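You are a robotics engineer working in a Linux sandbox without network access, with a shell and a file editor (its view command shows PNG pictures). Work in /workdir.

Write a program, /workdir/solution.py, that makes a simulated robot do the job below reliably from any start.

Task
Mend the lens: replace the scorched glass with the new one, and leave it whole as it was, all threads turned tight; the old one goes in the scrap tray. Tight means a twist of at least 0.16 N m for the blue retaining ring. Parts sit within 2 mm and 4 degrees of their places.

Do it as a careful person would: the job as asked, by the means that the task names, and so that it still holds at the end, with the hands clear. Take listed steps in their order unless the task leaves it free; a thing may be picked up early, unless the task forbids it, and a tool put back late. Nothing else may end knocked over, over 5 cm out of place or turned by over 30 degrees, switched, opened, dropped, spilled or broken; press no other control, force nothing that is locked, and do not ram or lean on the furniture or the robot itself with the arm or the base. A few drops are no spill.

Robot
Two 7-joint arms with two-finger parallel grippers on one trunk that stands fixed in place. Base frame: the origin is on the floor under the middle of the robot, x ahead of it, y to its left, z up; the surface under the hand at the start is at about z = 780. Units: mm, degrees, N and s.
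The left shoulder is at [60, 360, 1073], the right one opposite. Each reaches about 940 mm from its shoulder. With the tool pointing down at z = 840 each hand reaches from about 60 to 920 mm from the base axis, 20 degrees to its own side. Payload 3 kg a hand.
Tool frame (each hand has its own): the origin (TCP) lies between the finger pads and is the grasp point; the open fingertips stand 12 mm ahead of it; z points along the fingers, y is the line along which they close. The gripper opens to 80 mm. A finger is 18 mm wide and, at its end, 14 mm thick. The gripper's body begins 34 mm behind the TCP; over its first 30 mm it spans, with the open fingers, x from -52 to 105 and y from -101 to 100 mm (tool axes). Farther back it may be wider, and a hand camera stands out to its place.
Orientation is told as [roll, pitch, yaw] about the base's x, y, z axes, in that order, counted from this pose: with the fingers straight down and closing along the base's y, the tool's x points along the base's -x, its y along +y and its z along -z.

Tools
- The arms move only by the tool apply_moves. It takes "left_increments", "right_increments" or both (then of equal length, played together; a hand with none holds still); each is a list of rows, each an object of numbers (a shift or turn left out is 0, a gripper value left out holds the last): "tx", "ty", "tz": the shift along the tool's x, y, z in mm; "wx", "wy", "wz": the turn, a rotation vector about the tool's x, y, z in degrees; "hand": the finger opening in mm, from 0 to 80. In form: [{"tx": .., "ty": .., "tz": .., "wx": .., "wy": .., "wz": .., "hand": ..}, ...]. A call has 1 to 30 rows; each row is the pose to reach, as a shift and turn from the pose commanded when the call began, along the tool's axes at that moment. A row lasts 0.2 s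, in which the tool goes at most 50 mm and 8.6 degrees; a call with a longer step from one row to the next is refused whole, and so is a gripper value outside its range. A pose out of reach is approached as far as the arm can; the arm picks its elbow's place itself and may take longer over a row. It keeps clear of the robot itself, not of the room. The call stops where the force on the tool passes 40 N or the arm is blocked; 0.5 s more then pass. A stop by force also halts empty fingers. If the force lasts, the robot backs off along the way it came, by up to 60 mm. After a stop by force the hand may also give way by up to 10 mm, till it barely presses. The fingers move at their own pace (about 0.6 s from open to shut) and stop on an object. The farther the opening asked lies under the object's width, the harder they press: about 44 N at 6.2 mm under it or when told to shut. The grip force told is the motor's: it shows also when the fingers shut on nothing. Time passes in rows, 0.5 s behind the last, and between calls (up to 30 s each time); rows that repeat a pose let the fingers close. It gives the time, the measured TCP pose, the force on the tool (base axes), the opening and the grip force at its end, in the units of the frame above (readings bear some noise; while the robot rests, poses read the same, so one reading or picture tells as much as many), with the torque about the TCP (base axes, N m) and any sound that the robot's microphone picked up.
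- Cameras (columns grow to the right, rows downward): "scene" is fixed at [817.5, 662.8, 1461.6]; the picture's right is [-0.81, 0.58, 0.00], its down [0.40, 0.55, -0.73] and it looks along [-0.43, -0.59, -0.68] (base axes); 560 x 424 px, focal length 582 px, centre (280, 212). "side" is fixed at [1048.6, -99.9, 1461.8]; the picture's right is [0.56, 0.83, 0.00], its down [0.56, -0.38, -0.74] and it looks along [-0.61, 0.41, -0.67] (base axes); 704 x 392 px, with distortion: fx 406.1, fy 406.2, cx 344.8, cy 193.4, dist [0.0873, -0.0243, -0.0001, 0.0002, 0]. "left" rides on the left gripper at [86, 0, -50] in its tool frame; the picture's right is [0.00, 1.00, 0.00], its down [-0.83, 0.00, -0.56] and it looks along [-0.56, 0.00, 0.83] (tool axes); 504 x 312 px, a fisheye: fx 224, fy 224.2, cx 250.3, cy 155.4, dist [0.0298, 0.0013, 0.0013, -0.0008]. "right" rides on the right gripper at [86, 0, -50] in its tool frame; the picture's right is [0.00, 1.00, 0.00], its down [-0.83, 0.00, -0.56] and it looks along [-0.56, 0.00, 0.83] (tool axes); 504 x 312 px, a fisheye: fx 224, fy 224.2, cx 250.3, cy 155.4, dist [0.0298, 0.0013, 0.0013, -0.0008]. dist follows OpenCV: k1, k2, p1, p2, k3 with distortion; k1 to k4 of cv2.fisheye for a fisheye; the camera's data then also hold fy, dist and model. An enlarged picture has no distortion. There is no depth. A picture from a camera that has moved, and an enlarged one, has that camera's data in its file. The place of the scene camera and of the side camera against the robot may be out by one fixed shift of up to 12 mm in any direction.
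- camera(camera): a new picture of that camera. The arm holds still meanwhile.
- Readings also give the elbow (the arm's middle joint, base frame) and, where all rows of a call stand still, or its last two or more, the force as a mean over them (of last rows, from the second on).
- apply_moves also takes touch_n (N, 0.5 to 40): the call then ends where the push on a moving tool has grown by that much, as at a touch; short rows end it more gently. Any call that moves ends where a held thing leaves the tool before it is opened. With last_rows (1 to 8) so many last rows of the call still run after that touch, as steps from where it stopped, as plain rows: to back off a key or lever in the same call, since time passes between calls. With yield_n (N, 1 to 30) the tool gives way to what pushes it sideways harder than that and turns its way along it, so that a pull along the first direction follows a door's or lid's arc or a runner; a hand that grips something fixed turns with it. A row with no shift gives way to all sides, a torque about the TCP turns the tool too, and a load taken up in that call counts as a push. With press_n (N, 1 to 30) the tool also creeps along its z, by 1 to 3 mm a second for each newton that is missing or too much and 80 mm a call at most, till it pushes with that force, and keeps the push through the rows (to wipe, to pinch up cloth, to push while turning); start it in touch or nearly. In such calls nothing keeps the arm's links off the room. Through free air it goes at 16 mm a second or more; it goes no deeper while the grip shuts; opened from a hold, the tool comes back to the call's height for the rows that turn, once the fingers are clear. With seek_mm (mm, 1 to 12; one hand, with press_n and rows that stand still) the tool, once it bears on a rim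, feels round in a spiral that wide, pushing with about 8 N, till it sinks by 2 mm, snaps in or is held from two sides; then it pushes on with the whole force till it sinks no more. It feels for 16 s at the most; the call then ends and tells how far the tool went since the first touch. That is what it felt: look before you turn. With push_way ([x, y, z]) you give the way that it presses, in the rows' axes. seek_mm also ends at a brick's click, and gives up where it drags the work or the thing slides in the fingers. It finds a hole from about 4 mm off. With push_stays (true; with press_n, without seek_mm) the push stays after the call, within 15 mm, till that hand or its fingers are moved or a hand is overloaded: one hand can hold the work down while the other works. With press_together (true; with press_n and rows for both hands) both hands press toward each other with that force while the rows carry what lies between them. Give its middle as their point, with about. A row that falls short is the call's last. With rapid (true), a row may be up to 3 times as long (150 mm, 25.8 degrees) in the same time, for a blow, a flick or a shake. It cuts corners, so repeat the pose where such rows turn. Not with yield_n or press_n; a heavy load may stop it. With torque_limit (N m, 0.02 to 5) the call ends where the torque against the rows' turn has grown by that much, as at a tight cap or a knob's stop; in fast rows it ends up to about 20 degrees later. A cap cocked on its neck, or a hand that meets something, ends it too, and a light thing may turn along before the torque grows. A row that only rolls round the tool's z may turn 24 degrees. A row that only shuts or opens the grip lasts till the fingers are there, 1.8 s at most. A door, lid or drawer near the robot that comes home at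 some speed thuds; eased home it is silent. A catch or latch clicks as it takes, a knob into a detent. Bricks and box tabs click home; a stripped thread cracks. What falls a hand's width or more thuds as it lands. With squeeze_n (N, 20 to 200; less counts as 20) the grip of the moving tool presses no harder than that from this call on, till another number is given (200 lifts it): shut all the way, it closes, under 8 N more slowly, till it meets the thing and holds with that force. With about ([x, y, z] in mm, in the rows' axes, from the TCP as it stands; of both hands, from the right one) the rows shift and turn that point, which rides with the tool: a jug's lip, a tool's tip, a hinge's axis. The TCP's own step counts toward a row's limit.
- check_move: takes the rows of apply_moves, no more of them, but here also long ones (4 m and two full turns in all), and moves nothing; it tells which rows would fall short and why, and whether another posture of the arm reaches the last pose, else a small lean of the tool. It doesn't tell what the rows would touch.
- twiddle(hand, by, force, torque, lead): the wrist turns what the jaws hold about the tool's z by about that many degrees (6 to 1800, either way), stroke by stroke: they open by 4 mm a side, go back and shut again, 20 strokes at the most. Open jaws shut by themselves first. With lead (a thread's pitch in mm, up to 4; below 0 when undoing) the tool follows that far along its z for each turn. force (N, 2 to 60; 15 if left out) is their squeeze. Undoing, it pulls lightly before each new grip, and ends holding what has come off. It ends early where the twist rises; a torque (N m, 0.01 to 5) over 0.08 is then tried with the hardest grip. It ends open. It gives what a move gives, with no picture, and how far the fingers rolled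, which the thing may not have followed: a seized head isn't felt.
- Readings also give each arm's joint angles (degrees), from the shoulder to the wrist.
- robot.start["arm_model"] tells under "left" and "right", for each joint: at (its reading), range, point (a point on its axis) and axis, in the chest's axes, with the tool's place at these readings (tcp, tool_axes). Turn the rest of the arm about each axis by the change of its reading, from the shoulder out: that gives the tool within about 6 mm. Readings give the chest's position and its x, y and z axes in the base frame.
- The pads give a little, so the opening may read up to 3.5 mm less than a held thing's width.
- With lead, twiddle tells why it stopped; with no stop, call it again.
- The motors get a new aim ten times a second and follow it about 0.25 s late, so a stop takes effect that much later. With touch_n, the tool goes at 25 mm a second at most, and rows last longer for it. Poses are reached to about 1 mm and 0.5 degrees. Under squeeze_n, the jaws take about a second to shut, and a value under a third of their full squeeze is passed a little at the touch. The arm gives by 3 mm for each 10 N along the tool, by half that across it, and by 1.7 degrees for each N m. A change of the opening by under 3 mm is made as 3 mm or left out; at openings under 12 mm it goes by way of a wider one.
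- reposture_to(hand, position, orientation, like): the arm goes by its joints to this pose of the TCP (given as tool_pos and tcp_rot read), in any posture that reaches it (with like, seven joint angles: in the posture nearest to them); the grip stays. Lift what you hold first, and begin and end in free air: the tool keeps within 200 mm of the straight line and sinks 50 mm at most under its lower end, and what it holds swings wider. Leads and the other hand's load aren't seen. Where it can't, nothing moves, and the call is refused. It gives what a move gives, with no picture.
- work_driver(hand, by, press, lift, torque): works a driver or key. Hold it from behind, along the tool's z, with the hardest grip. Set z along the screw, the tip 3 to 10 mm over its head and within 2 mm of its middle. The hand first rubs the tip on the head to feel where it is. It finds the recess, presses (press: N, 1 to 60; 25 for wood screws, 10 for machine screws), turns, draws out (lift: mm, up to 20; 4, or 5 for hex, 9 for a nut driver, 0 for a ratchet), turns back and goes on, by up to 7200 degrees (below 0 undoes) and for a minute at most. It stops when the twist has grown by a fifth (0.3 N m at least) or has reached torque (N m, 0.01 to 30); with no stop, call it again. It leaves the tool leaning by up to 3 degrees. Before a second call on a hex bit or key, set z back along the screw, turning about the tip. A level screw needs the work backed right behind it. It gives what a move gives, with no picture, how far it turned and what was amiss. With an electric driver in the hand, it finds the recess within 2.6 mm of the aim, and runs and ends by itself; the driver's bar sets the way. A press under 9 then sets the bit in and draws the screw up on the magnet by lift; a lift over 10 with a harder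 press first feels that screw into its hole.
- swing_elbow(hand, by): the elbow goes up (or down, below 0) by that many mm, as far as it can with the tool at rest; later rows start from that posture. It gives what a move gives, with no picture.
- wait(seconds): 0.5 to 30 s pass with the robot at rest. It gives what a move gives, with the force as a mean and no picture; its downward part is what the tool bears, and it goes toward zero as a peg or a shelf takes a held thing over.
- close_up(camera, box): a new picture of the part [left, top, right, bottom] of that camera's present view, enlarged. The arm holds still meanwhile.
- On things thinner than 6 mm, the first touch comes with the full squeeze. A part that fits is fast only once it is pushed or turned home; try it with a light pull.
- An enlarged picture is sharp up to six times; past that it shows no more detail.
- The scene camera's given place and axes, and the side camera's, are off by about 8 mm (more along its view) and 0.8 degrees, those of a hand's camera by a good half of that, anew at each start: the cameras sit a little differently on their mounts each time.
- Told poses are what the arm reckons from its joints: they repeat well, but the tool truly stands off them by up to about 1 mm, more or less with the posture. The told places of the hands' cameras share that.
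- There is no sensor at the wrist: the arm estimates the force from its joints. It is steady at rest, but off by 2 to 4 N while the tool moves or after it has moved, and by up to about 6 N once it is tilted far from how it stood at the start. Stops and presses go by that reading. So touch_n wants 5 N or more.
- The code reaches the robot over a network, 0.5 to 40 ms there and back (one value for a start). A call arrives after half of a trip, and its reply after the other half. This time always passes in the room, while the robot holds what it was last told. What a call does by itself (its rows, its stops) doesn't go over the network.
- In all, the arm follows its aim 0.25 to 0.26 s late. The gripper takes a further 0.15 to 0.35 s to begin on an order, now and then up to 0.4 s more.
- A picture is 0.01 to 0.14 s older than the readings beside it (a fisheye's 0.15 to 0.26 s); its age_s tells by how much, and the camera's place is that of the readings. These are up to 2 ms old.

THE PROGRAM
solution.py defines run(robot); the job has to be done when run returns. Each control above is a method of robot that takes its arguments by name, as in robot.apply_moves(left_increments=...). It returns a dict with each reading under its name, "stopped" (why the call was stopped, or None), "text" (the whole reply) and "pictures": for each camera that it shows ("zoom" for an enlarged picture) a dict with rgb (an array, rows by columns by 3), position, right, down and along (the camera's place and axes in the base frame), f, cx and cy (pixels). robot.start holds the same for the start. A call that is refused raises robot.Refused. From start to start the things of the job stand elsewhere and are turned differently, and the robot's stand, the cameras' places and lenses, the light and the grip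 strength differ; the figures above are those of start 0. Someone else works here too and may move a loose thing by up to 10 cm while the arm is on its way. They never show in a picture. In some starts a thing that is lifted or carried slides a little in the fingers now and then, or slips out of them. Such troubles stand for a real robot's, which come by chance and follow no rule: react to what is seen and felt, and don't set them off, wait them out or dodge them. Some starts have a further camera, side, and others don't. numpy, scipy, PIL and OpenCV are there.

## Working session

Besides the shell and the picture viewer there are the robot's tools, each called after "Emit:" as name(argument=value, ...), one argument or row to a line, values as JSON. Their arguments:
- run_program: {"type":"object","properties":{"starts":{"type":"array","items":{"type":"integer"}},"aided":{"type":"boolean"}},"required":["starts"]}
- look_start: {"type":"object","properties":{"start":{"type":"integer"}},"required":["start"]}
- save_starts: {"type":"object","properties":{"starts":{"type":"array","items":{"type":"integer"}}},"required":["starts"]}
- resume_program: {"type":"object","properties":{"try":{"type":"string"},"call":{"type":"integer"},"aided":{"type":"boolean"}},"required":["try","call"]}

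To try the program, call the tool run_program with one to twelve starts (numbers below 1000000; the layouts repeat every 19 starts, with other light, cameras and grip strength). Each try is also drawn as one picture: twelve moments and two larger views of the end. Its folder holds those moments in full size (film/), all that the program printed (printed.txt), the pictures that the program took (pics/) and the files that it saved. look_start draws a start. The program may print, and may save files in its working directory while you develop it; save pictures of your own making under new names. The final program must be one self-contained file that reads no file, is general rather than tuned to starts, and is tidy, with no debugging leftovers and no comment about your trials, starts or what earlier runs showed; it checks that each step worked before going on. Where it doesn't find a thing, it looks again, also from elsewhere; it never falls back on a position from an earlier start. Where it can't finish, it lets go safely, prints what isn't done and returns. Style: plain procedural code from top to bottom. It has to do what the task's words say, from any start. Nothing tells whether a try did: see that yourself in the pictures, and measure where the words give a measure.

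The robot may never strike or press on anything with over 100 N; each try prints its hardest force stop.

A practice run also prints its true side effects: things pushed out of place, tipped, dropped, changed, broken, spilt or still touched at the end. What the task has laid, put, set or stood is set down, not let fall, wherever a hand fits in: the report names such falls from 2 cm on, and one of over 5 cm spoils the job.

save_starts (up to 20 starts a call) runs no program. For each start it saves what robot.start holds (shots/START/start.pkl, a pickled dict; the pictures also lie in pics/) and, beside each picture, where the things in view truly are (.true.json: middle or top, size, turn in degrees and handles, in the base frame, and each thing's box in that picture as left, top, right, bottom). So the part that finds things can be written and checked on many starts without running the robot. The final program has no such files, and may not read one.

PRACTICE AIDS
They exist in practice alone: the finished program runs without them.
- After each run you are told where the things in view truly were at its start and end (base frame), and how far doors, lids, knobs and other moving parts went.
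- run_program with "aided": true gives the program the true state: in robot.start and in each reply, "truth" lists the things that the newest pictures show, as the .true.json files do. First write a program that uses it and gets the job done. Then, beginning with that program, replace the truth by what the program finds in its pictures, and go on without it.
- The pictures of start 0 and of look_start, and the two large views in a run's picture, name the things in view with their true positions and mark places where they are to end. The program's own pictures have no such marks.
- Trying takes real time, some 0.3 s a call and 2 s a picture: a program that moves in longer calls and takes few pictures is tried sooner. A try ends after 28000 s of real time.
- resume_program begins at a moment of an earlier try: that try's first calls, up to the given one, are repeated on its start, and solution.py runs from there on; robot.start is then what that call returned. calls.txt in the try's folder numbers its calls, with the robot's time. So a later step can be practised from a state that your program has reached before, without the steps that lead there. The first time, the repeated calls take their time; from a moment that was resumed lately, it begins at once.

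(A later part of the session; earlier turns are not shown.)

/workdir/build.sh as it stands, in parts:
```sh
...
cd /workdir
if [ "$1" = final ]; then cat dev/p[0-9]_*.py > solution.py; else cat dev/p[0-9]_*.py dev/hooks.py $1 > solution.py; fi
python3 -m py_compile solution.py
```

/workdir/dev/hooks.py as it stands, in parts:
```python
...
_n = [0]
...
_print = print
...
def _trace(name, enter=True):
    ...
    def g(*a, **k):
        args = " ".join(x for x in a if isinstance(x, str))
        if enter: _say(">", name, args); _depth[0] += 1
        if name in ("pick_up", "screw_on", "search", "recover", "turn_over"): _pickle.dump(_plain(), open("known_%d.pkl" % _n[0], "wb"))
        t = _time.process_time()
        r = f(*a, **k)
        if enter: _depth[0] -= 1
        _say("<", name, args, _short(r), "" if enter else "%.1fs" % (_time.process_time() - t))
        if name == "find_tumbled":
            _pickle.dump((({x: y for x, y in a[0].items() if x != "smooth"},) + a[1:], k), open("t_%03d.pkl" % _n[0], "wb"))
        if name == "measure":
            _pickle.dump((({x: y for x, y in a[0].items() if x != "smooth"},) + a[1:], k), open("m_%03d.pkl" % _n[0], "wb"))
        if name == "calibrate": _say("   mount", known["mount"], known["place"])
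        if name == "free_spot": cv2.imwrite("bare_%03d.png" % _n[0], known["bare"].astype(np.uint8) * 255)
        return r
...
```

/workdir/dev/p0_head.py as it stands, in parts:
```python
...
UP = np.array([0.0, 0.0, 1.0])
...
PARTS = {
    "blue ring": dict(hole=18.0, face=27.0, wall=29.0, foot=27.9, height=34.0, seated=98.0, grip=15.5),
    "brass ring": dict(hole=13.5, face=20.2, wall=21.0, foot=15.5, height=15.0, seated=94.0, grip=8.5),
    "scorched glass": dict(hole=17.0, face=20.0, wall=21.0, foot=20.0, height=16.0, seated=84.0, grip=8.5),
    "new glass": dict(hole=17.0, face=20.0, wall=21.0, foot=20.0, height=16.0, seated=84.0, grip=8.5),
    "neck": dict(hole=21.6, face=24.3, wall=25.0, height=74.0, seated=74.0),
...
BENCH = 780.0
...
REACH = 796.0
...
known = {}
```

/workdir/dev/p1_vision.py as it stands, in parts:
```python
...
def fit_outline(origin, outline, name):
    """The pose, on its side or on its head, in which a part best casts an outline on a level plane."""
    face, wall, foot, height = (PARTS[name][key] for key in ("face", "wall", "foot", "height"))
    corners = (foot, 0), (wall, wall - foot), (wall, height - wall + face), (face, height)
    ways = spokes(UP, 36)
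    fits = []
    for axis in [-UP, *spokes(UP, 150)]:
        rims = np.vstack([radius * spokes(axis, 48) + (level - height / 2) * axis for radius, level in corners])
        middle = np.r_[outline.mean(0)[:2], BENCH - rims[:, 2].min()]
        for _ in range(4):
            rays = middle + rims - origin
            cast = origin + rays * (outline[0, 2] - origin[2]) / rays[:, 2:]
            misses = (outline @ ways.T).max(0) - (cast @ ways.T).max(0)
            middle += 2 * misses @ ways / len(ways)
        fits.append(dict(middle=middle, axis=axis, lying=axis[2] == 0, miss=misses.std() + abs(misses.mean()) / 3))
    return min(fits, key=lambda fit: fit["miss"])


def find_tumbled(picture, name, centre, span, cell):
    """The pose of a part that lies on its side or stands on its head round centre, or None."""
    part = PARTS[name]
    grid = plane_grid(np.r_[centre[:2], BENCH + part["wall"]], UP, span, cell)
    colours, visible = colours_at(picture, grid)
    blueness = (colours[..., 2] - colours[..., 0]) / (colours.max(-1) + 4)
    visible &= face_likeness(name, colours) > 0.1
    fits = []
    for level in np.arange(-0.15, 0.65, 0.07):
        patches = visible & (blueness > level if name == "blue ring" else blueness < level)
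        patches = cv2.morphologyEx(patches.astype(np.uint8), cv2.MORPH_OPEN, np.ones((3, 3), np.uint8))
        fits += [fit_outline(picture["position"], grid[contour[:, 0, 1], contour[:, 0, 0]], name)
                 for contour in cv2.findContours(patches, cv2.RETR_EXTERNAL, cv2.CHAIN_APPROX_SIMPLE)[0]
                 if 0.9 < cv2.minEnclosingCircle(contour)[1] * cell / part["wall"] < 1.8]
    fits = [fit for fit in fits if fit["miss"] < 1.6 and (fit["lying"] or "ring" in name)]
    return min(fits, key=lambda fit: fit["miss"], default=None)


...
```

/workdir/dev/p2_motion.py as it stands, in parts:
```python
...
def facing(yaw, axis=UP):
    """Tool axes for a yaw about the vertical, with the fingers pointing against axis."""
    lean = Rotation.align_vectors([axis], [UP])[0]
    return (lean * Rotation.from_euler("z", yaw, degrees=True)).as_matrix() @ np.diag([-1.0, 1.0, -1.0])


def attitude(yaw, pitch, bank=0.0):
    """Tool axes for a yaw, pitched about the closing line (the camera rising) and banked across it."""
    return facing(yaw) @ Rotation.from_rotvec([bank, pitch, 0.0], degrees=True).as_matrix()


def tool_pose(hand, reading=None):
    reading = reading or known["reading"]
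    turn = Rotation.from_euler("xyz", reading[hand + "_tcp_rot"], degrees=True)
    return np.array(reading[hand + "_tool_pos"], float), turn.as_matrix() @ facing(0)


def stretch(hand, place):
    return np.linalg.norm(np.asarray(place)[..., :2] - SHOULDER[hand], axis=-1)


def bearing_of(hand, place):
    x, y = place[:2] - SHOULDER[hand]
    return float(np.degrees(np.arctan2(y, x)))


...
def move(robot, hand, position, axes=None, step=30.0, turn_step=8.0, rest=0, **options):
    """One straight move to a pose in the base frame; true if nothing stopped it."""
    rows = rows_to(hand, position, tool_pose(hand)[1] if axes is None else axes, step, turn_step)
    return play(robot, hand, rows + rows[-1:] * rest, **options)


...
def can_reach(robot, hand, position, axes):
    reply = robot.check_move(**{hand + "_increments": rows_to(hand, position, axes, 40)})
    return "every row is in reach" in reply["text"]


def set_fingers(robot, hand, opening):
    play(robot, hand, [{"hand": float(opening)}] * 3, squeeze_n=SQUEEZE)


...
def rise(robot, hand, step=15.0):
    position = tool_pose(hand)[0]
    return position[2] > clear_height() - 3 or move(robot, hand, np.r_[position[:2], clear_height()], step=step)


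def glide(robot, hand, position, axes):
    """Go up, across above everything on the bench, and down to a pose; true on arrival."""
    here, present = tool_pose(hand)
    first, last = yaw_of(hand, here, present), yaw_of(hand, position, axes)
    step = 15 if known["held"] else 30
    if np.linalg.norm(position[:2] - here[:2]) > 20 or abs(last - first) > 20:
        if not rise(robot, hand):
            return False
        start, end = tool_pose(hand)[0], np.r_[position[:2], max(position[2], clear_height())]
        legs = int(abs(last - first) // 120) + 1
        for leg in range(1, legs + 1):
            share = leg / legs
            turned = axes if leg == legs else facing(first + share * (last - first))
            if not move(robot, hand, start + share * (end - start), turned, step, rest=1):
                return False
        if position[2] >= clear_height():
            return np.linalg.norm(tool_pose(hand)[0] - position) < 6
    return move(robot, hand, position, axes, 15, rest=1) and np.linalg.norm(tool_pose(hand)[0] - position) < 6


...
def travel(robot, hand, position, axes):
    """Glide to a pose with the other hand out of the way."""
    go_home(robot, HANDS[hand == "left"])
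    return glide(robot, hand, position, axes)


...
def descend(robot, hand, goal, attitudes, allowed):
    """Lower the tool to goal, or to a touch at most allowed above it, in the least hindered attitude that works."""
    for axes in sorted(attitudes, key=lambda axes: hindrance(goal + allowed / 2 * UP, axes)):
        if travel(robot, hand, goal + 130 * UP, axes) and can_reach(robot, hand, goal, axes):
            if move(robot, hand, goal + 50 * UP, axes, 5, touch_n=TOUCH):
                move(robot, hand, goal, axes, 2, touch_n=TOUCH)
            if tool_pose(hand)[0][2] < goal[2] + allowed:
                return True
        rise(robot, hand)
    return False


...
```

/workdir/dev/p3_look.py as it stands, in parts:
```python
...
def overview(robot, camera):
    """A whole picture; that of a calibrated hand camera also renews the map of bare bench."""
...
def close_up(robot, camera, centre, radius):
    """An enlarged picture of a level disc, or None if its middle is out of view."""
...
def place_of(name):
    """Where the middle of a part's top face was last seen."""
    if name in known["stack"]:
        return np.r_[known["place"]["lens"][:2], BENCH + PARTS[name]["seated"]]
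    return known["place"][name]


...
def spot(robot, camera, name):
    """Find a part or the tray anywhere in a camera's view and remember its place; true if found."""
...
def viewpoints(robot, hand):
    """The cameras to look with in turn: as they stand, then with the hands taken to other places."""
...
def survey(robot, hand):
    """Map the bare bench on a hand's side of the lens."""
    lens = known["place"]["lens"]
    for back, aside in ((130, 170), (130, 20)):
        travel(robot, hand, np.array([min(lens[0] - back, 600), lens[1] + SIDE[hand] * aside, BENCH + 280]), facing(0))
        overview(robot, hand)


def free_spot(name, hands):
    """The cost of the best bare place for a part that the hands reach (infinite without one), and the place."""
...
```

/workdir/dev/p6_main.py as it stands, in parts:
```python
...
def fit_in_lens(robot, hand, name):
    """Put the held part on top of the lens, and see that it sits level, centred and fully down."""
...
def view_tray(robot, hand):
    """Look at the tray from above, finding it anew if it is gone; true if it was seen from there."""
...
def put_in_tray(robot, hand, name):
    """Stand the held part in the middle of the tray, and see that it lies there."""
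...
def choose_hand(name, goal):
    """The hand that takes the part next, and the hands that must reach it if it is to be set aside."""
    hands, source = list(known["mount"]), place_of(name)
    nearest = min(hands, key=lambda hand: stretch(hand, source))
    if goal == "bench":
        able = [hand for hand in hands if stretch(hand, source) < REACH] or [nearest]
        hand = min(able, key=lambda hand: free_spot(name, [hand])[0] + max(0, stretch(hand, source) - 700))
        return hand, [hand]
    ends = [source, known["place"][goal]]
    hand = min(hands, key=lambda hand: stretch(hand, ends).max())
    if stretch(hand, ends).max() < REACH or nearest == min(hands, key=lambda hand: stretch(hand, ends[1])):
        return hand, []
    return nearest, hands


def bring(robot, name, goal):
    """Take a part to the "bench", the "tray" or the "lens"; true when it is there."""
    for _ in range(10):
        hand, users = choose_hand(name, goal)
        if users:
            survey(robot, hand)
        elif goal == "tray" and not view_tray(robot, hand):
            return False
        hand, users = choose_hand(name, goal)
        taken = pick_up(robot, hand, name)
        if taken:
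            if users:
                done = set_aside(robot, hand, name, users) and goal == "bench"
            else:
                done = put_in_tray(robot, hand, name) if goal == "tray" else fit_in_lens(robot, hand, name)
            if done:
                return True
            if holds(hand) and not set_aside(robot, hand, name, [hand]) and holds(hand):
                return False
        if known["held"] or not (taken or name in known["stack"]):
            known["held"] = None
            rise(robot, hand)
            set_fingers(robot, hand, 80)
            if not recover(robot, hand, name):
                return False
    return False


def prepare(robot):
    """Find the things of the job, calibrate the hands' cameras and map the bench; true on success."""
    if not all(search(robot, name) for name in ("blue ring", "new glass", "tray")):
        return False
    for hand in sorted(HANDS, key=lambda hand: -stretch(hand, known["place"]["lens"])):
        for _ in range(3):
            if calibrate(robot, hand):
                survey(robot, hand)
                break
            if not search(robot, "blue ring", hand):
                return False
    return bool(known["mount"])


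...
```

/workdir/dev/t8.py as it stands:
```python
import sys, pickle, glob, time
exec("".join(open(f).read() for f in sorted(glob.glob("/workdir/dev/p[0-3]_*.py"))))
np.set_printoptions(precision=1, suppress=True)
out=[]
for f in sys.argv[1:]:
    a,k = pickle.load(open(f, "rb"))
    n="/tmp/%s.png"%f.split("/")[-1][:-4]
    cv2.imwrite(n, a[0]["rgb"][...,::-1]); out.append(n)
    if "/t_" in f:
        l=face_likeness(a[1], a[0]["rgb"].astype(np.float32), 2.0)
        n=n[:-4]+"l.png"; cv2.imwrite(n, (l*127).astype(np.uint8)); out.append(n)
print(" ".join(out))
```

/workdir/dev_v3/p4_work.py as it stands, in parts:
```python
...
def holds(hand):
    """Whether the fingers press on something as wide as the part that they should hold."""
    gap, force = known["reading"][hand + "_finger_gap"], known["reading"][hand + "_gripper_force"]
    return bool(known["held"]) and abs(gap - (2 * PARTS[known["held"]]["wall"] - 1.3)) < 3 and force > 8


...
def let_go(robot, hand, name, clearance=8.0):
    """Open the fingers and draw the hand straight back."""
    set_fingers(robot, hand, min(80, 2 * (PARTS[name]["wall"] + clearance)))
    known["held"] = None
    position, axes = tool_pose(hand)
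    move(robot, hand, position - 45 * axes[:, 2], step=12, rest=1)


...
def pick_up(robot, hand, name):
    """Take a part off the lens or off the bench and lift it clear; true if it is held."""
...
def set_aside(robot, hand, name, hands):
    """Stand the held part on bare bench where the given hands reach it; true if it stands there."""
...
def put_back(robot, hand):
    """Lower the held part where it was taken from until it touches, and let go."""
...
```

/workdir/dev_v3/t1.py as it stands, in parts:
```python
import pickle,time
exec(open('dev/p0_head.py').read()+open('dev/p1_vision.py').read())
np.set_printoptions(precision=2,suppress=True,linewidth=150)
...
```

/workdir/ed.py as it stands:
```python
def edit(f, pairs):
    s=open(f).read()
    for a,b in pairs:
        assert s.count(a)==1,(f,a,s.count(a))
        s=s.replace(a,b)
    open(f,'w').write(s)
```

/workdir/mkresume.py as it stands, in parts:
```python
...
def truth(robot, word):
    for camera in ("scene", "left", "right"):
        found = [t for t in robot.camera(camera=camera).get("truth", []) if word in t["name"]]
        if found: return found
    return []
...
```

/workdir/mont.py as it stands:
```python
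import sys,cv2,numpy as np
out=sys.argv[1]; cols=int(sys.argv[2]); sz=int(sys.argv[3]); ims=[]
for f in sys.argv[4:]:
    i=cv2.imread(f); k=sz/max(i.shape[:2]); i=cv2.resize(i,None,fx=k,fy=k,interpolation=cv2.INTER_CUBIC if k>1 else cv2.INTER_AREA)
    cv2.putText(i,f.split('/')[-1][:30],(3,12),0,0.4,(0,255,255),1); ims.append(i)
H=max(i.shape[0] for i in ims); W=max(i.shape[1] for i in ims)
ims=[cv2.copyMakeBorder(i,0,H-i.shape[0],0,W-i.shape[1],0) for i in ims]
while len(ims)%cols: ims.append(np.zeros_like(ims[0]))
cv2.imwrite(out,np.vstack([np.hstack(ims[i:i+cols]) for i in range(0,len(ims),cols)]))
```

```bash
cd /workdir && awk '$1>=52' runs/028_start41/log.txt | cut -c1-200 | grep -v 'measure.* s0\.[0-3]'
```

```text
 52   . apply l  t420 [672.2, 215.2, 818.8] [-0.1, 0.3, -8.4] F [1.4, 0.7, -0.8] Mz -0.13 gap 41.4 23.5  
 52  < pick_up left brass ring True 
 53  . apply l  t422 [671.7, 215.2, 894.4] [-0.2, 0.1, -8.4] F [-0.3, 1.8, -1.8] Mz -0.09 gap 41.4 23.6  
 54  . apply l  t425 [697.9, 93.7, 920.6] [0.2, -0.2, -9.7] F [0.2, 0.8, -1.8] Mz -0.06 gap 41.4 24.1  
 55  . apply l {'touch_n': 6} t431 [699.4, 93.3, 809.0] [0.0, -0.4, -10.1] F [-0.5, 0.3, -0.9] Mz 0.08 gap 41.4 24.3 stopped in row 27 (left hand): touch 
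 56  . apply l  t432 [698.1, 93.7, 809.3] [-0.3, -0.1, -10.1] F [1.0, 1.7, -0.7] Mz 0.11 gap 58.5 0.1  
 57  . apply l  t434 [697.7, 94.1, 853.4] [-0.3, -0.1, -10.1] F [0.4, 0.6, -0.2] Mz -0.07 gap 58.5 0.0  
 58  . apply l  t435 [698.2, 93.6, 935.9] [-0.3, -0.1, -10.1] F [0.1, 0.6, 0.3] Mz -0.1 gap 58.5 0.0  
 59  > recover left brass ring
 61   < measure brass ring fit([699.54  92.11 795.29] tilt [ 0.03 -0.04] s0.98) 0.5s
 61   < spot left brass ring True 0.9s
 61   > set_upright brass ring
 62    . apply l  t437 [750.2, 71.5, 934.1] [0.3, 0.2, -22.7] F [0.5, -0.2, -0.2] Mz -0.05 gap 58.5 0.1  
 63    . apply l  t438 [750.2, 70.2, 915.8] [0.0, -0.3, -22.6] F [0.7, 0.5, 0.1] Mz 0.01 gap 58.5 0.0  
 65    < measure brass ring fit([699.1   91.89 795.37] tilt [ 0.12 -0.14] s0.98) 0.6s
 65    < spot left brass ring True 0.9s
 65   < set_upright brass ring True 
 65  < recover left brass ring True 
 65  > pick_up left brass ring
 65   > grip left brass ring
 66    . apply l  t440 [750.5, 70.2, 934.7] [0.0, -0.3, -22.6] F [1.5, 0.3, 0.4] Mz -0.08 gap 58.5 0.0  
 67    . apply l  t442 [699.1, 91.9, 935.6] [0.0, 0.1, -7.9] F [-0.6, 1.1, -0.6] Mz -0.04 gap 58.5 0.2  
 68    . apply l  t443 [699.3, 92.0, 880.1] [0.0, 0.2, -8.0] F [1.2, 0.4, -0.6] Mz 0.06 gap 58.5 0.0  
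 69    < measure brass ring fit([699.65  91.99 794.72] tilt [0.14 0.04] s0.95) 0.6s
 71    . apply l  t445 [699.2, 92.1, 880.2] [-0.4, 0.0, -7.5] F [1.2, 0.3, 0.1] Mz 0.09 gap 58.5 0.0  
 72    . apply l  t446 [698.9, 92.0, 879.2] [-0.4, 0.0, -7.5] F [1.0, 1.0, 0.5] Mz 0.08 gap 58.5 0.1  
 73    . apply l {'touch_n': 6.0} t449 [700.1, 92.1, 822.9] [0.3, -0.1, -7.5] F [0.8, 1.0, 0.9] Mz 0.12 gap 58.5 0.0  
 73    < feel_down left 0.18 0.0s
 74    < measure brass ring fit([699.95  92.01 795.32] tilt [ 0.27 -0.03] s0.95) 0.2s
 75    . apply l {'touch_n': 6.0} t450 [700.5, 92.0, 818.9] [0.3, -0.2, -8.0] F [1.1, 1.3, -0.2] Mz 0.03 gap 58.5 0.0 stopped in row 2 (left hand): touch 
 76    . apply l {'touch_n': 6.0} t451 [700.1, 91.7, 817.8] [0.0, -0.4, -8.0] F [-1.2, 0.5, 0.5] Mz 0.04 gap 58.5 0.1 stopped in row 3 (left hand): touch 
 77    . apply l {'touch_n': 6.0} t453 [699.8, 92.3, 809.2] [0.1, -0.1, -7.9] F [-2.8, 0.4, 0.5] Mz 0.08 gap 58.5 0.0 stopped in row 6 (left hand): touch 
 77    < feel_down left 10.38 0.0s
 77   < grip left brass ring False 
 78   . apply l  t455 [701.0, 91.9, 934.8] [0.2, 0.3, -8.0] F [-0.1, 0.7, -0.7] Mz 0.03 gap 58.5 0.1  
 78  < pick_up left brass ring False 
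 78  > pick_up left brass ring
 78   > grip left brass ring
 79    . apply l  t457 [700.0, 92.5, 879.9] [-0.2, 0.2, -7.4] F [0.0, 0.9, -1.2] Mz 0.04 gap 58.5 0.0  
 80    < measure brass ring fit([699.6   92.2  794.18] tilt [0.16 0.08] s0.96) 0.6s
 82    . apply l  t458 [699.6, 92.6, 879.5] [0.0, -0.1, -7.7] F [1.8, 1.5, -1.0] Mz -0.1 gap 58.5 0.0  
 83    . apply l  t460 [699.3, 92.7, 879.4] [0.0, -0.1, -7.7] F [1.9, 1.4, -1.0] Mz -0.1 gap 58.5 0.2  
 84    . apply l {'touch_n': 6.0} t462 [699.6, 91.9, 822.1] [0.0, 0.0, -7.7] F [1.1, 1.3, -1.0] Mz 0.09 gap 58.5 0.0  
 84    < feel_down left -0.08 0.0s
 85    < measure brass ring fit([699.66  91.91 795.63] tilt [ 0.26 -0.02] s0.92) 0.2s
 86    . apply l {'touch_n': 6.0} t464 [699.7, 92.1, 812.1] [0.0, -0.1, -7.7] F [1.5, 1.3, 0.7] Mz 0.04 gap 58.5 0.0  
 87    . apply l {'touch_n': 6.0} t465 [700.1, 91.9, 809.0] [-0.1, -0.3, -7.7] F [-1.8, 1.7, 1.3] Mz 0.05 gap 58.5 0.1 stopped in row 4 (left hand): touch 
 88    . apply l {'touch_n': 6.0} t466 [700.1, 91.7, 809.0] [0.0, -0.3, -7.5] F [-3.0, 0.8, 2.2] Mz -0.02 gap 58.5 0.1 stopped in row 3 (left hand): touch 
 88    < feel_down left 9.87 0.0s
 88   < grip left brass ring False 
 89   . apply l  t468 [700.9, 91.2, 934.1] [0.0, 0.0, -7.5] F [0.9, 0.1, -0.8] Mz -0.04 gap 58.5 0.0  
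 89  < pick_up left brass ring False 
 89  > pick_up left brass ring
 89   > grip left brass ring
 90    . apply l  t470 [699.9, 91.9, 881.5] [0.0, 0.1, -8.1] F [-0.3, 0.0, 0.3] Mz 0.03 gap 58.5 0.0  
 91    < measure brass ring fit([699.74  92.06 794.96] tilt [0.09 0.08] s0.96) 0.6s
 93    . apply l  t472 [699.7, 91.9, 879.4] [0.0, 0.1, -7.5] F [-0.3, 0.7, 0.1] Mz 0.09 gap 58.5 0.1  
 94    . apply l  t473 [699.8, 91.9, 879.5] [0.0, 0.1, -7.6] F [-0.1, 0.7, -0.3] Mz 0.08 gap 58.5 0.0  
 95    . apply l {'touch_n': 6.0} t476 [699.4, 92.6, 823.4] [0.0, 0.1, -7.6] F [-0.3, 0.8, -0.1] Mz 0.03 gap 58.5 0.0  
 95    < feel_down left 0.44 0.0s
 96    < measure brass ring fit([699.67  91.76 795.81] tilt [ 0.27 -0.01] s0.93) 0.2s
 97    . apply l {'touch_n': 6.0} t477 [699.6, 91.5, 812.1] [0.0, -0.1, -8.1] F [0.1, 1.3, -0.2] Mz 0.11 gap 58.5 0.0  
 98    . apply l {'touch_n': 6.0} t478 [699.7, 91.6, 809.3] [0.0, -0.1, -8.0] F [0.0, 1.4, -0.2] Mz 0.0 gap 58.5 0.1 stopped in row 3 (left hand): the force on the tool passed its limit at 40 N (the r
 99    . apply l {'touch_n': 6.0} t479 [700.1, 91.4, 809.0] [0.0, -0.5, -8.0] F [0.9, 0.9, -0.1] Mz 0.0 gap 58.5 0.1 stopped in row 3 (left hand): touch ['stops so far: 1, the hardest at 40 N']
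 99    < feel_down left 9.69 0.0s
 99   < grip left brass ring False 
100   . apply l  t481 [700.8, 91.5, 934.7] [0.1, 0.2, -8.0] F [0.0, 0.8, -0.3] Mz -0.03 gap 58.5 0.2  ['stops so far: 1, the hardest at 40 N']
100  < pick_up left brass ring False 
```

```bash
cd /workdir && cat > dev/p5_slip.py <<'EOF'


# ---------------------------------------------------------------- parts that slipped from the fingers

def relocate(robot, name, middle, axis):
    """Take a part across its wall with the hand leaned, and set it down in the open; true if that was done.

    A part whose axis is level or points down is set down so that it settles a quarter turn nearer upright.
    """
    hand, part = nearest_hand(middle), PARTS[name]
    if axis[2] == 0:
        yaw = np.degrees(np.arctan2(axis[1], axis[0]))
        attitudes = [attitude(yaw + turn, 0, bank) for bank in (0, 15, -15) for turn in (180, 0)]
    else:
        attitudes = [attitude(bearing_of(hand, middle) + turn, -25) for turn in (90, -90, 45, -45, 0, 135, -135, 180)]
    known["place"][name] = middle
    set_fingers(robot, hand, min(80, 2 * part["wall"] + 24))
    if not descend(robot, hand, middle + 5 * UP, attitudes, 4):
        return False
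    set_fingers(robot, hand, 0)
    known["held"] = name
    cost, floor = free_spot(name, [hand])
    floor = floor if np.isfinite(cost) else np.r_[middle[:2], BENCH]
    pitch = -25 if axis[2] > 0 else 55 if tool_pose(hand)[1][:, 0] @ axis > 0 else -42
    yaws = bearing_of(hand, floor) + np.array([90, -90, 60, -60, 120, -120])
    down = any(holds(hand) and descend(robot, hand, floor + 14 * UP, [attitude(yaw, lean) for yaw in yaws], 32)
               for lean in (pitch, 0))
    if holds(hand) and not down:
        put_back(robot, hand)
    else:
        known["place"][name] = np.r_[tool_pose(hand)[0][:2], BENCH + part["height"]]
        let_go(robot, hand, name)
    return rise(robot, hand)


def set_upright(robot, name, place):
    """Look at a part from above and, if it has tumbled, turn it over until it stands upright; true if it does."""
    for _ in range(6):
        hand = nearest_hand(place)
        axes = facing(bearing_of(hand, place))
        ahead = np.clip(REACH - stretch(hand, place), -55, 55)
        travel(robot, hand, place + 120 * UP - ahead * axes[:, 0], axes)
        if spot(robot, hand, name):
            return True
        picture = close_up(robot, hand, place, 70)
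        fit = picture and find_tumbled(picture, name, place, 70, 0.5)
        if not (fit and relocate(robot, name, fit["middle"], fit["axis"])):
            return False
        place = place_of(name)
    return False


def recover(robot, hand, name):
    """Find a loose part anew, however it lies, and see that it stands upright; true if it does."""
    known["held"] = None
    rise(robot, hand)
    set_fingers(robot, hand, 80)
    for camera in viewpoints(robot, hand):
        if spot(robot, camera, name):
            if set_upright(robot, name, place_of(name)):
                return True
        elif camera in known["mount"]:
            fit = find_tumbled(overview(robot, camera), name, tool_pose(camera)[0], 400, 1.0)
            if fit and set_upright(robot, name, fit["middle"]):
                return True
    return False
EOF
python3 - <<'EOF'
from ed import edit
edit('dev/p2_motion.py',[('''def bearing_of(hand, place):''','''def nearest_hand(place):
    return min(known["mount"], key=lambda hand: stretch(hand, place))


def bearing_of(hand, place):'''),
('''        if travel(robot, hand, goal + 130 * UP, axes) and can_reach(robot, hand, goal, axes):
            if move(''','''        if travel(robot, hand, goal + 130 * UP, axes) and can_reach(robot, hand, goal, axes):
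            if move('''),
('''        rise(robot, hand)
    return False


def grip_yaw''','''        rise(robot, hand)
        if known["held"] and not holds(hand):
            break
    return False


def grip_yaw''')])
edit('dev/p1_vision.py',[('lying=axis[2] == 0, ',''),('''(fit["lying"] or "ring" in name)''','''(fit["axis"][2] == 0 or "ring" in name)''')])
s=open('dev/p6_main.py').read()
a=s.index('def bring('); b=s.index('def prepare(')
s=s[:a]+'''def bring(robot, name, goal):
    """Take a part to the "bench", the "tray" or the "lens"; true when it is there."""
    misses = 0
    for _ in range(14):
        hand, users = choose_hand(name, goal)
        if users:
            survey(robot, hand)
        elif goal == "tray" and not view_tray(robot, hand):
            return False
        hand, users = choose_hand(name, goal)
        misses = 0 if pick_up(robot, hand, name) else misses + 1
        if not misses:
            if users:
                done = set_aside(robot, hand, name, users) and goal == "bench"
            else:
                done = put_in_tray(robot, hand, name) if goal == "tray" else fit_in_lens(robot, hand, name)
            if done:
                return True
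            if holds(hand) and not set_aside(robot, hand, name, [hand]) and holds(hand):
                return False
        if name not in known["stack"] and (misses or known["held"]):
            if not recover(robot, hand, name):
                return False
            if misses > 1:
                relocate(robot, name, place_of(name) - PARTS[name]["height"] / 2 * UP, UP)
    return False


'''+s[b:]
open('dev/p6_main.py','w').write(s)
edit('dev/p6_main.py',[('''    nearest = min(hands, key=lambda hand: stretch(hand, source))
''','''    nearest = nearest_hand(source)
'''),('''nearest == min(hands, key=lambda hand: stretch(hand, ends[1])):''','''nearest == nearest_hand(ends[1]):''')])
s=open('dev/hooks.py').read().replace('turn_over','relocate'); open('dev/hooks.py','w').write(s)
EOF
cat > dev/e9.py <<'EOF'
def tell(robot, word):
    return [(t["centre"], t.get("tilt")) for t in truth(robot, word)]
def drop_near(robot, h, name, d, angle):
    lens = known["place"]["lens"]
    _print(" bring", bring(robot, name, "bench"), _n[0], tell(robot, "brass"))
    _print(" pick", pick_up(robot, h, name), end=" ")
    if not holds(h): return False
    way = np.array([np.cos(np.radians(angle)), np.sin(np.radians(angle)), 0])
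    p = np.r_[lens[:2], BENCH] + d * way
    axes = facing(angle + 180)
    travel(robot, h, p + 140 * UP, axes)
    move(robot, h, p + 15 * UP, axes, 3, touch_n=6)
    _print("z", tool_pose(h)[0][2] - BENCH, end=" ")
    let_go(robot, h, name)
    rise(robot, h)
    known["place"][name] = p + (PARTS[name]["height"] + 5) * UP
    _print("dropped", d, angle, tell(robot, name[:5] if name != "blue ring" else "blue ret"))
    _print(" recover", recover(robot, h, name), known["place"][name])
    return True
def experiment(robot):
    h = "left"
    for d, angle in ((63, 170), (57, 125), (58, 215), (56, 80), (10, 100), (25, 170)):
        if not drop_near(robot, h, "brass ring", d, angle): break
    _print(" bring", bring(robot, "brass ring", "bench"), tell(robot, "brass"))
EOF
python3 mkresume.py runs/028_start41/known_end.pkl dev/e9.py; tail -2 runs/028_start41/calls.txt
```

```text
305 479.0 s apply_moves
306 481.3 s apply_moves
```

Emit:
resume_program(
  try="028_start41",
  call=306,
  aided=true,
)

```text
start 41: the program ran to its end; ended at 2681 s after 1463 calls; force stops 2, the hardest at 40 N; side effects: none; picture: runs/029_start41/film.png
truly, at the start (base frame, mm): lens barrel middle [771.0, 82.0, 817.0], turned -100.0 degrees; new glass middle [771.0, 298.0, 791.0], turned 102.0 degrees; brass pressure ring middle [771.0, 82.0, 866.0], turned -100.0 degrees; blue retaining ring middle [771.0, 82.0, 861.0], turned -100.0 degrees; scorched glass middle [771.0, 82.0, 856.0], turned -100.0 degrees; lens scrap top [710.0, -70.0, 784.0], turned -90.0 degrees; scrap tray middle [710.0, -70.0, 792.0], turned -90.0 degrees; white optics pad middle [781.0, 247.0, 782.0], turned -113.0 degrees
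truly, at the end (base frame, mm): lens barrel middle [771.0, 82.0, 817.0], turned -100.0 degrees; new glass middle [771.0, 298.0, 791.0], turned 102.0 degrees; brass pressure ring middle [708.0, 91.0, 797.0], turned -131.0 degrees; blue retaining ring middle [702.0, 324.0, 797.0], turned 73.0 degrees; scorched glass middle [772.0, 82.0, 856.0], turned -100.0 degrees; lens scrap top [710.0, -70.0, 784.0], turned -90.0 degrees; scrap tray middle [710.0, -70.0, 792.0], turned -90.0 degrees; white optics pad middle [781.0, 247.0, 782.0], turned -113.0 degrees; white lot card middle [955.0, 90.0, 781.0], turned -87.0 degrees; ink pad middle [1000.0, 260.0, 788.0], turned -90.0 degrees; keyboard drawer middle [758.0, 380.0, 650.0], slid to 0.0 (shut 0.0, open 240.0); blue reset button middle [938.0, 419.0, 826.0], slid to -0.0 (shut 0.0, open 2.0); rubber stamp middle [1030.0, 359.0, 819.0], turned -90.0 degrees
truly, parts that move: blue reset button slides from 0 (shut) to 2 (open) mm: -0 at the start, -0 to -0 on the way, -0 at the end; grade dial turns from -45 (shut) to 45 (open) degrees: -45 at the start, -45 to -45 on the way, -45 at the end; extractor switch turns from -40 (shut) to 40 (open) degrees: 40 at the start, 40 to 40 on the way, 40 at the end; keyboard drawer slides from 0 (shut) to 240 (open) mm: 0 at the start, 0 to 0 on the way, 0 at the end; bench scale tare button slides from 0 (shut) to 2 (open) mm: -0 at the start, -0 to -0 on the way, -0 at the end; gauge plunger slides from 0 (shut) to 10 (open) mm: -0 at the start, -0 to -0 on the way, -0 at the end
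 bring True 92 [([798.0, 392.0, 787.0], 0)]
 pick True z 39.299999999999955 dropped 63 170 [([708.0, 91.0, 797.0], 52)]
 recover False [708.84  89.78 787.5 ]
 bring False 1060 [([708.0, 91.0, 797.0], 52)]
 pick False  bring False [([708.0, 91.0, 797.0], 52)]
```

```bash
cd /workdir && awk '$1>=30 && $1<=200' runs/029_start41/log.txt | cut -c1-160 | grep -v 'measure.* s0\.[0-3]\|measure.*None\|\. apply.*[0-9]  $\|can_reach.*True\|feel_down' | head -75; python3 mont.py /tmp/a.png 4 320 $(python3 dev/t8.py $(ls runs/029_start41/t_*.pkl | head -4) | tr ' ' '\n' | grep -v 'l.png')
```

```text
 33   < free_spot brass ring (117.25, [662.  28. 780.]) 0.0s
 33   < free_spot brass ring (48.23, [674. 208. 780.]) 0.0s
 33   < choose_hand brass ring bench (left, ['left']) 0.0s
 33   > pick_up left brass ring
 33    > grip left brass ring
 36     < measure brass ring fit([695.82  93.81 794.97] tilt [-0.    0.07] s0.85) 0.9s
 41     < measure brass ring fit([696.31  93.71 795.86] tilt [0.15 0.  ] s0.90) 0.2s
 43     . apply l {'touch_n': 6.0} t526 [696.8, 93.7, 808.9] [0.0, -0.4, -7.8] F [1.1, 1.0, 0.1] Mz 0.05 gap 60.0 0.1 stopped in row 4 (left hand): touch 
 44     . apply l {'touch_n': 6.0} t527 [696.9, 92.8, 809.0] [-0.3, -0.1, -7.8] F [1.8, 0.4, 1.1] Mz -0.03 gap 60.0 0.0 stopped in row 3 (left hand): touch 
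 44    < grip left brass ring False 
 45   < pick_up left brass ring False 
 45   > recover left brass ring
 48    < measure brass ring fit([695.58  93.88 795.11] tilt [ 0.05 -0.05] s0.97) 0.5s
 48    < spot left brass ring True 0.8s
 48    > set_upright brass ring
 52     < measure brass ring fit([695.88  93.3  795.13] tilt [ 0.13 -0.08] s0.98) 0.5s
 52     < spot left brass ring True 0.9s
 52    < set_upright brass ring True 
 52   < recover left brass ring True 
 52   > relocate brass ring
 53    > descend left
 59    < descend left True 
 60    < free_spot brass ring (48.23, [674. 208. 780.]) 0.0s
 60    > descend left
 65    < descend left True 
 68   < relocate brass ring True 
 68   < free_spot brass ring (48.23, [674. 208. 780.]) 0.0s
 68   < choose_hand brass ring bench (left, ['left']) 0.0s
 72   < free_spot brass ring (82.14, [670. 128. 780.]) 0.0s
 72   < choose_hand brass ring bench (left, ['left']) 0.0s
 72   > pick_up left brass ring
 72    > grip left brass ring
 75     < measure brass ring fit([674.01 208.06 795.16] tilt [ 0.24 -0.03] s0.92) 0.5s
 80     < measure brass ring fit([673.75 207.44 795.11] tilt [ 0.2  -0.01] s0.95) 0.2s
 84     < measure brass ring fit([673.67 207.57 795.43] tilt [0.24 0.05] s0.89) 0.6s
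 84     < in_hand left brass ring ([-0.69 -0.15  3.87], [-0.01  0.01 -1.  ]) 0.6s
 84    < grip left brass ring True 
 85   < pick_up left brass ring True 
 85   > set_aside left brass ring
 85    < free_spot brass ring (93.64, [798. 392. 780.]) 0.0s
 85    > stand_on left brass ring
 88     < measure brass ring fit([798.15 391.78 890.38] tilt [0.35 0.58] s0.88) 0.7s
 88     < in_hand left brass ring ([-0.45 -0.19  3.82], [-0.01  0.01 -1.  ]) 0.7s
 90     . apply l {'touch_n': 6.0} t603 [797.2, 392.3, 799.4] [-0.1, -0.1, -2.4] F [-0.1, 1.3, -0.2] Mz 0.07 gap 41.0 24.0 stopped in row 8 (left hand): touch 
 92    < stand_on left brass ring True 
 92   < set_aside left brass ring True 
 92  < bring brass ring bench True 
 93  > pick_up left brass ring
 93   > grip left brass ring
 95    < measure brass ring fit([797.61 392.03 795.36] tilt [0.17 0.05] s0.94) 0.6s
100    < measure brass ring fit([797.56 391.84 796.01] tilt [0.14 0.01] s0.86) 0.2s
104    < measure brass ring fit([797.58 391.67 795.41] tilt [0.2  0.07] s0.88) 0.6s
104    < in_hand left brass ring ([-0.08 -0.04  3.79], [-0.01  0.   -1.  ]) 0.6s
104   < grip left brass ring True 
105  < pick_up left brass ring True 
108  . apply l {'touch_n': 6} t632 [708.7, 91.9, 819.3] [0.0, -0.1, -9.9] F [0.0, 0.0, 0.0] Mz -0.02 gap 40.3 22.5 stopped in row 25 (left hand): touch 
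112  > recover left brass ring
115   < measure brass ring fit([703.75  91.14 799.21] tilt [ 3.37 -0.74] s0.56) 0.9s
119   < spot left brass ring False 4.1s
120   < find_tumbled brass ring tumbled([711.95  89.37 787.5 ] axis [-0. -0. -1.] miss 1.08) 2.5s
120   > set_upright brass ring
128    < spot left brass ring False 3.7s
129    < find_tumbled brass ring tumbled([708.9   89.87 787.5 ] axis [-0. -0. -1.] miss 1.24) 0.7s
129    > relocate brass ring
130     > descend left
136      . apply l {'touch_n': 6.0} t664 [708.5, 89.7, 815.2] [-0.3, -24.8, -22.6] F [1.1, 0.3, 0.7] Mz -0.15 gap 66.1 0.1 stopped in row 16 (left hand): the fo
137      . apply l  t666 [708.8, 90.5, 934.7] [-0.3, -24.8, -22.6] F [-0.6, 0.7, 0.1] Mz -0.15 gap 66.1 0.0  ['stops so far: 1, the hardest at 40 N']
138      . apply l  t668 [708.6, 88.7, 935.8] [-0.1, -25.3, 22.4] F [0.6, 0.6, -0.3] Mz -0.08 gap 66.1 0.0  ['stops so far: 1, the hardest at 40 N']
139      . apply l  t668 [709.0, 90.5, 922.4] [-0.1, -24.9, 22.3] F [0.4, 1.5, 0.1] Mz -0.16 gap 66.1 0.0  ['stops so far: 1, the hardest at 40 N']
141      . apply l {'touch_n': 6.0} t672 [708.2, 90.2, 841.7] [0.3, -24.8, 22.6] F [-1.2, 0.4, 1.4] Mz 0.01 gap 66.1 0.2  ['stops so far: 1, the hardest at 40 N
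142      . apply l {'touch_n': 6.0} t676 [709.1, 89.8, 817.4] [-0.1, -24.8, 22.6] F [0.9, 1.5, 0.8] Mz -0.04 gap 66.1 0.6 stopped in row 16 (left hand): touch [
143      . apply l  t678 [708.8, 89.3, 935.0] [-0.1, -24.8, 22.6] F [-0.7, -1.0, 0.3] Mz -0.06 gap 66.1 0.0  ['stops so far: 1, the hardest at 40 N']
144      . apply l  t681 [709.0, 90.3, 934.9] [0.0, -25.2, -67.6] F [1.1, 1.3, 1.4] Mz -0.21 gap 66.1 0.1  ['stops so far: 1, the hardest at 40 N']
145      . apply l  t682 [708.0, 89.5, 922.1] [-0.1, -24.7, -67.6] F [0.1, 0.3, 0.3] Mz -0.06 gap 66.1 0.1  ['stops so far: 1, the hardest at 40 N']
147      . apply l {'touch_n': 6.0} t685 [710.1, 90.2, 871.0] [0.3, -24.8, -67.7] F [0.8, 0.7, 1.4] Mz -0.09 gap 65.7 0.1 stopped in row 13 (left hand): touch [Traceback (most recent call last):
  File "/workdir/dev/t8.py", line 10, in <module>
    l=face_likeness(a[1], a[0]["rgb"].astype(np.float32), 2.0)
TypeError: face_likeness() takes 2 positional arguments but 3 were given
Traceback (most recent call last):
  File "/workdir/mont.py", line 6, in <module>
    H=max(i.shape[0] for i in ims); W=max(i.shape[1] for i in ims)
ValueError: max() iterable argument is empty
```

View /tmp/a.png

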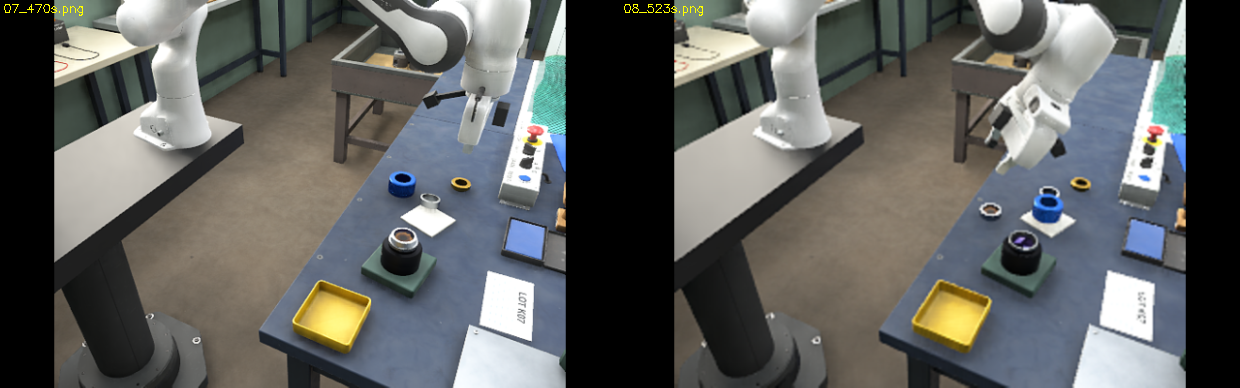

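```bash
cd /workdir; ls; ls runs | tail -20; cat build.sh; wc -l dev/*.py
```

```text
__pycache__
build.sh
dev
dev_v1
dev_v2
dev_v3
ed.py
mkresume.py
mont.py
pics
rep.sh
runs
shots
sol_018.py
solution.py
start0
tab.py
020_start102
020_start38
020_start39
020_start41
020_start42
020_start43
020_start44
020_start45
020_start46
020_start47
020_start56
021_start41
022_start41
023_start41
024_start41
025_start41
026_start41
027_start41
028_start41
029_start41
#!/bin/bash
cd /workdir
if [ "$1" = final ]; then cat dev/p[0-9]_*.py > solution.py; else cat dev/p[0-9]_*.py dev/hooks.py $1 > solution.py; fi
python3 -m py_compile solution.py
   58 dev/base.py
   26 dev/cal1.py
   14 dev/cal2.py
   24 dev/e1.py
   20 dev/e2.py
   54 dev/e3.py
   38 dev/e4.py
   19 dev/e5.py
   16 dev/e6.py
   41 dev/e7.py
   19 dev/e8.py
   24 dev/e9.py
   26 dev/geo1.py
   63 dev/hooks.py
   48 dev/p0_head.py
  270 dev/p1_vision.py
  181 dev/p2_motion.py
  197 dev/p3_look.py
  227 dev/p4_work.py
   66 dev/p5_slip.py
  131 dev/p6_main.py
   24 dev/t1.py
   32 dev/t10.py
   30 dev/t2.py
   19 dev/t3.py
   18 dev/t4.py
   26 dev/t5.py
   29 dev/t6.py
    7 dev/t7.py
   12 dev/t8.py
   17 dev/t9.py
   57 dev/vis0.py
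 1833 total
```

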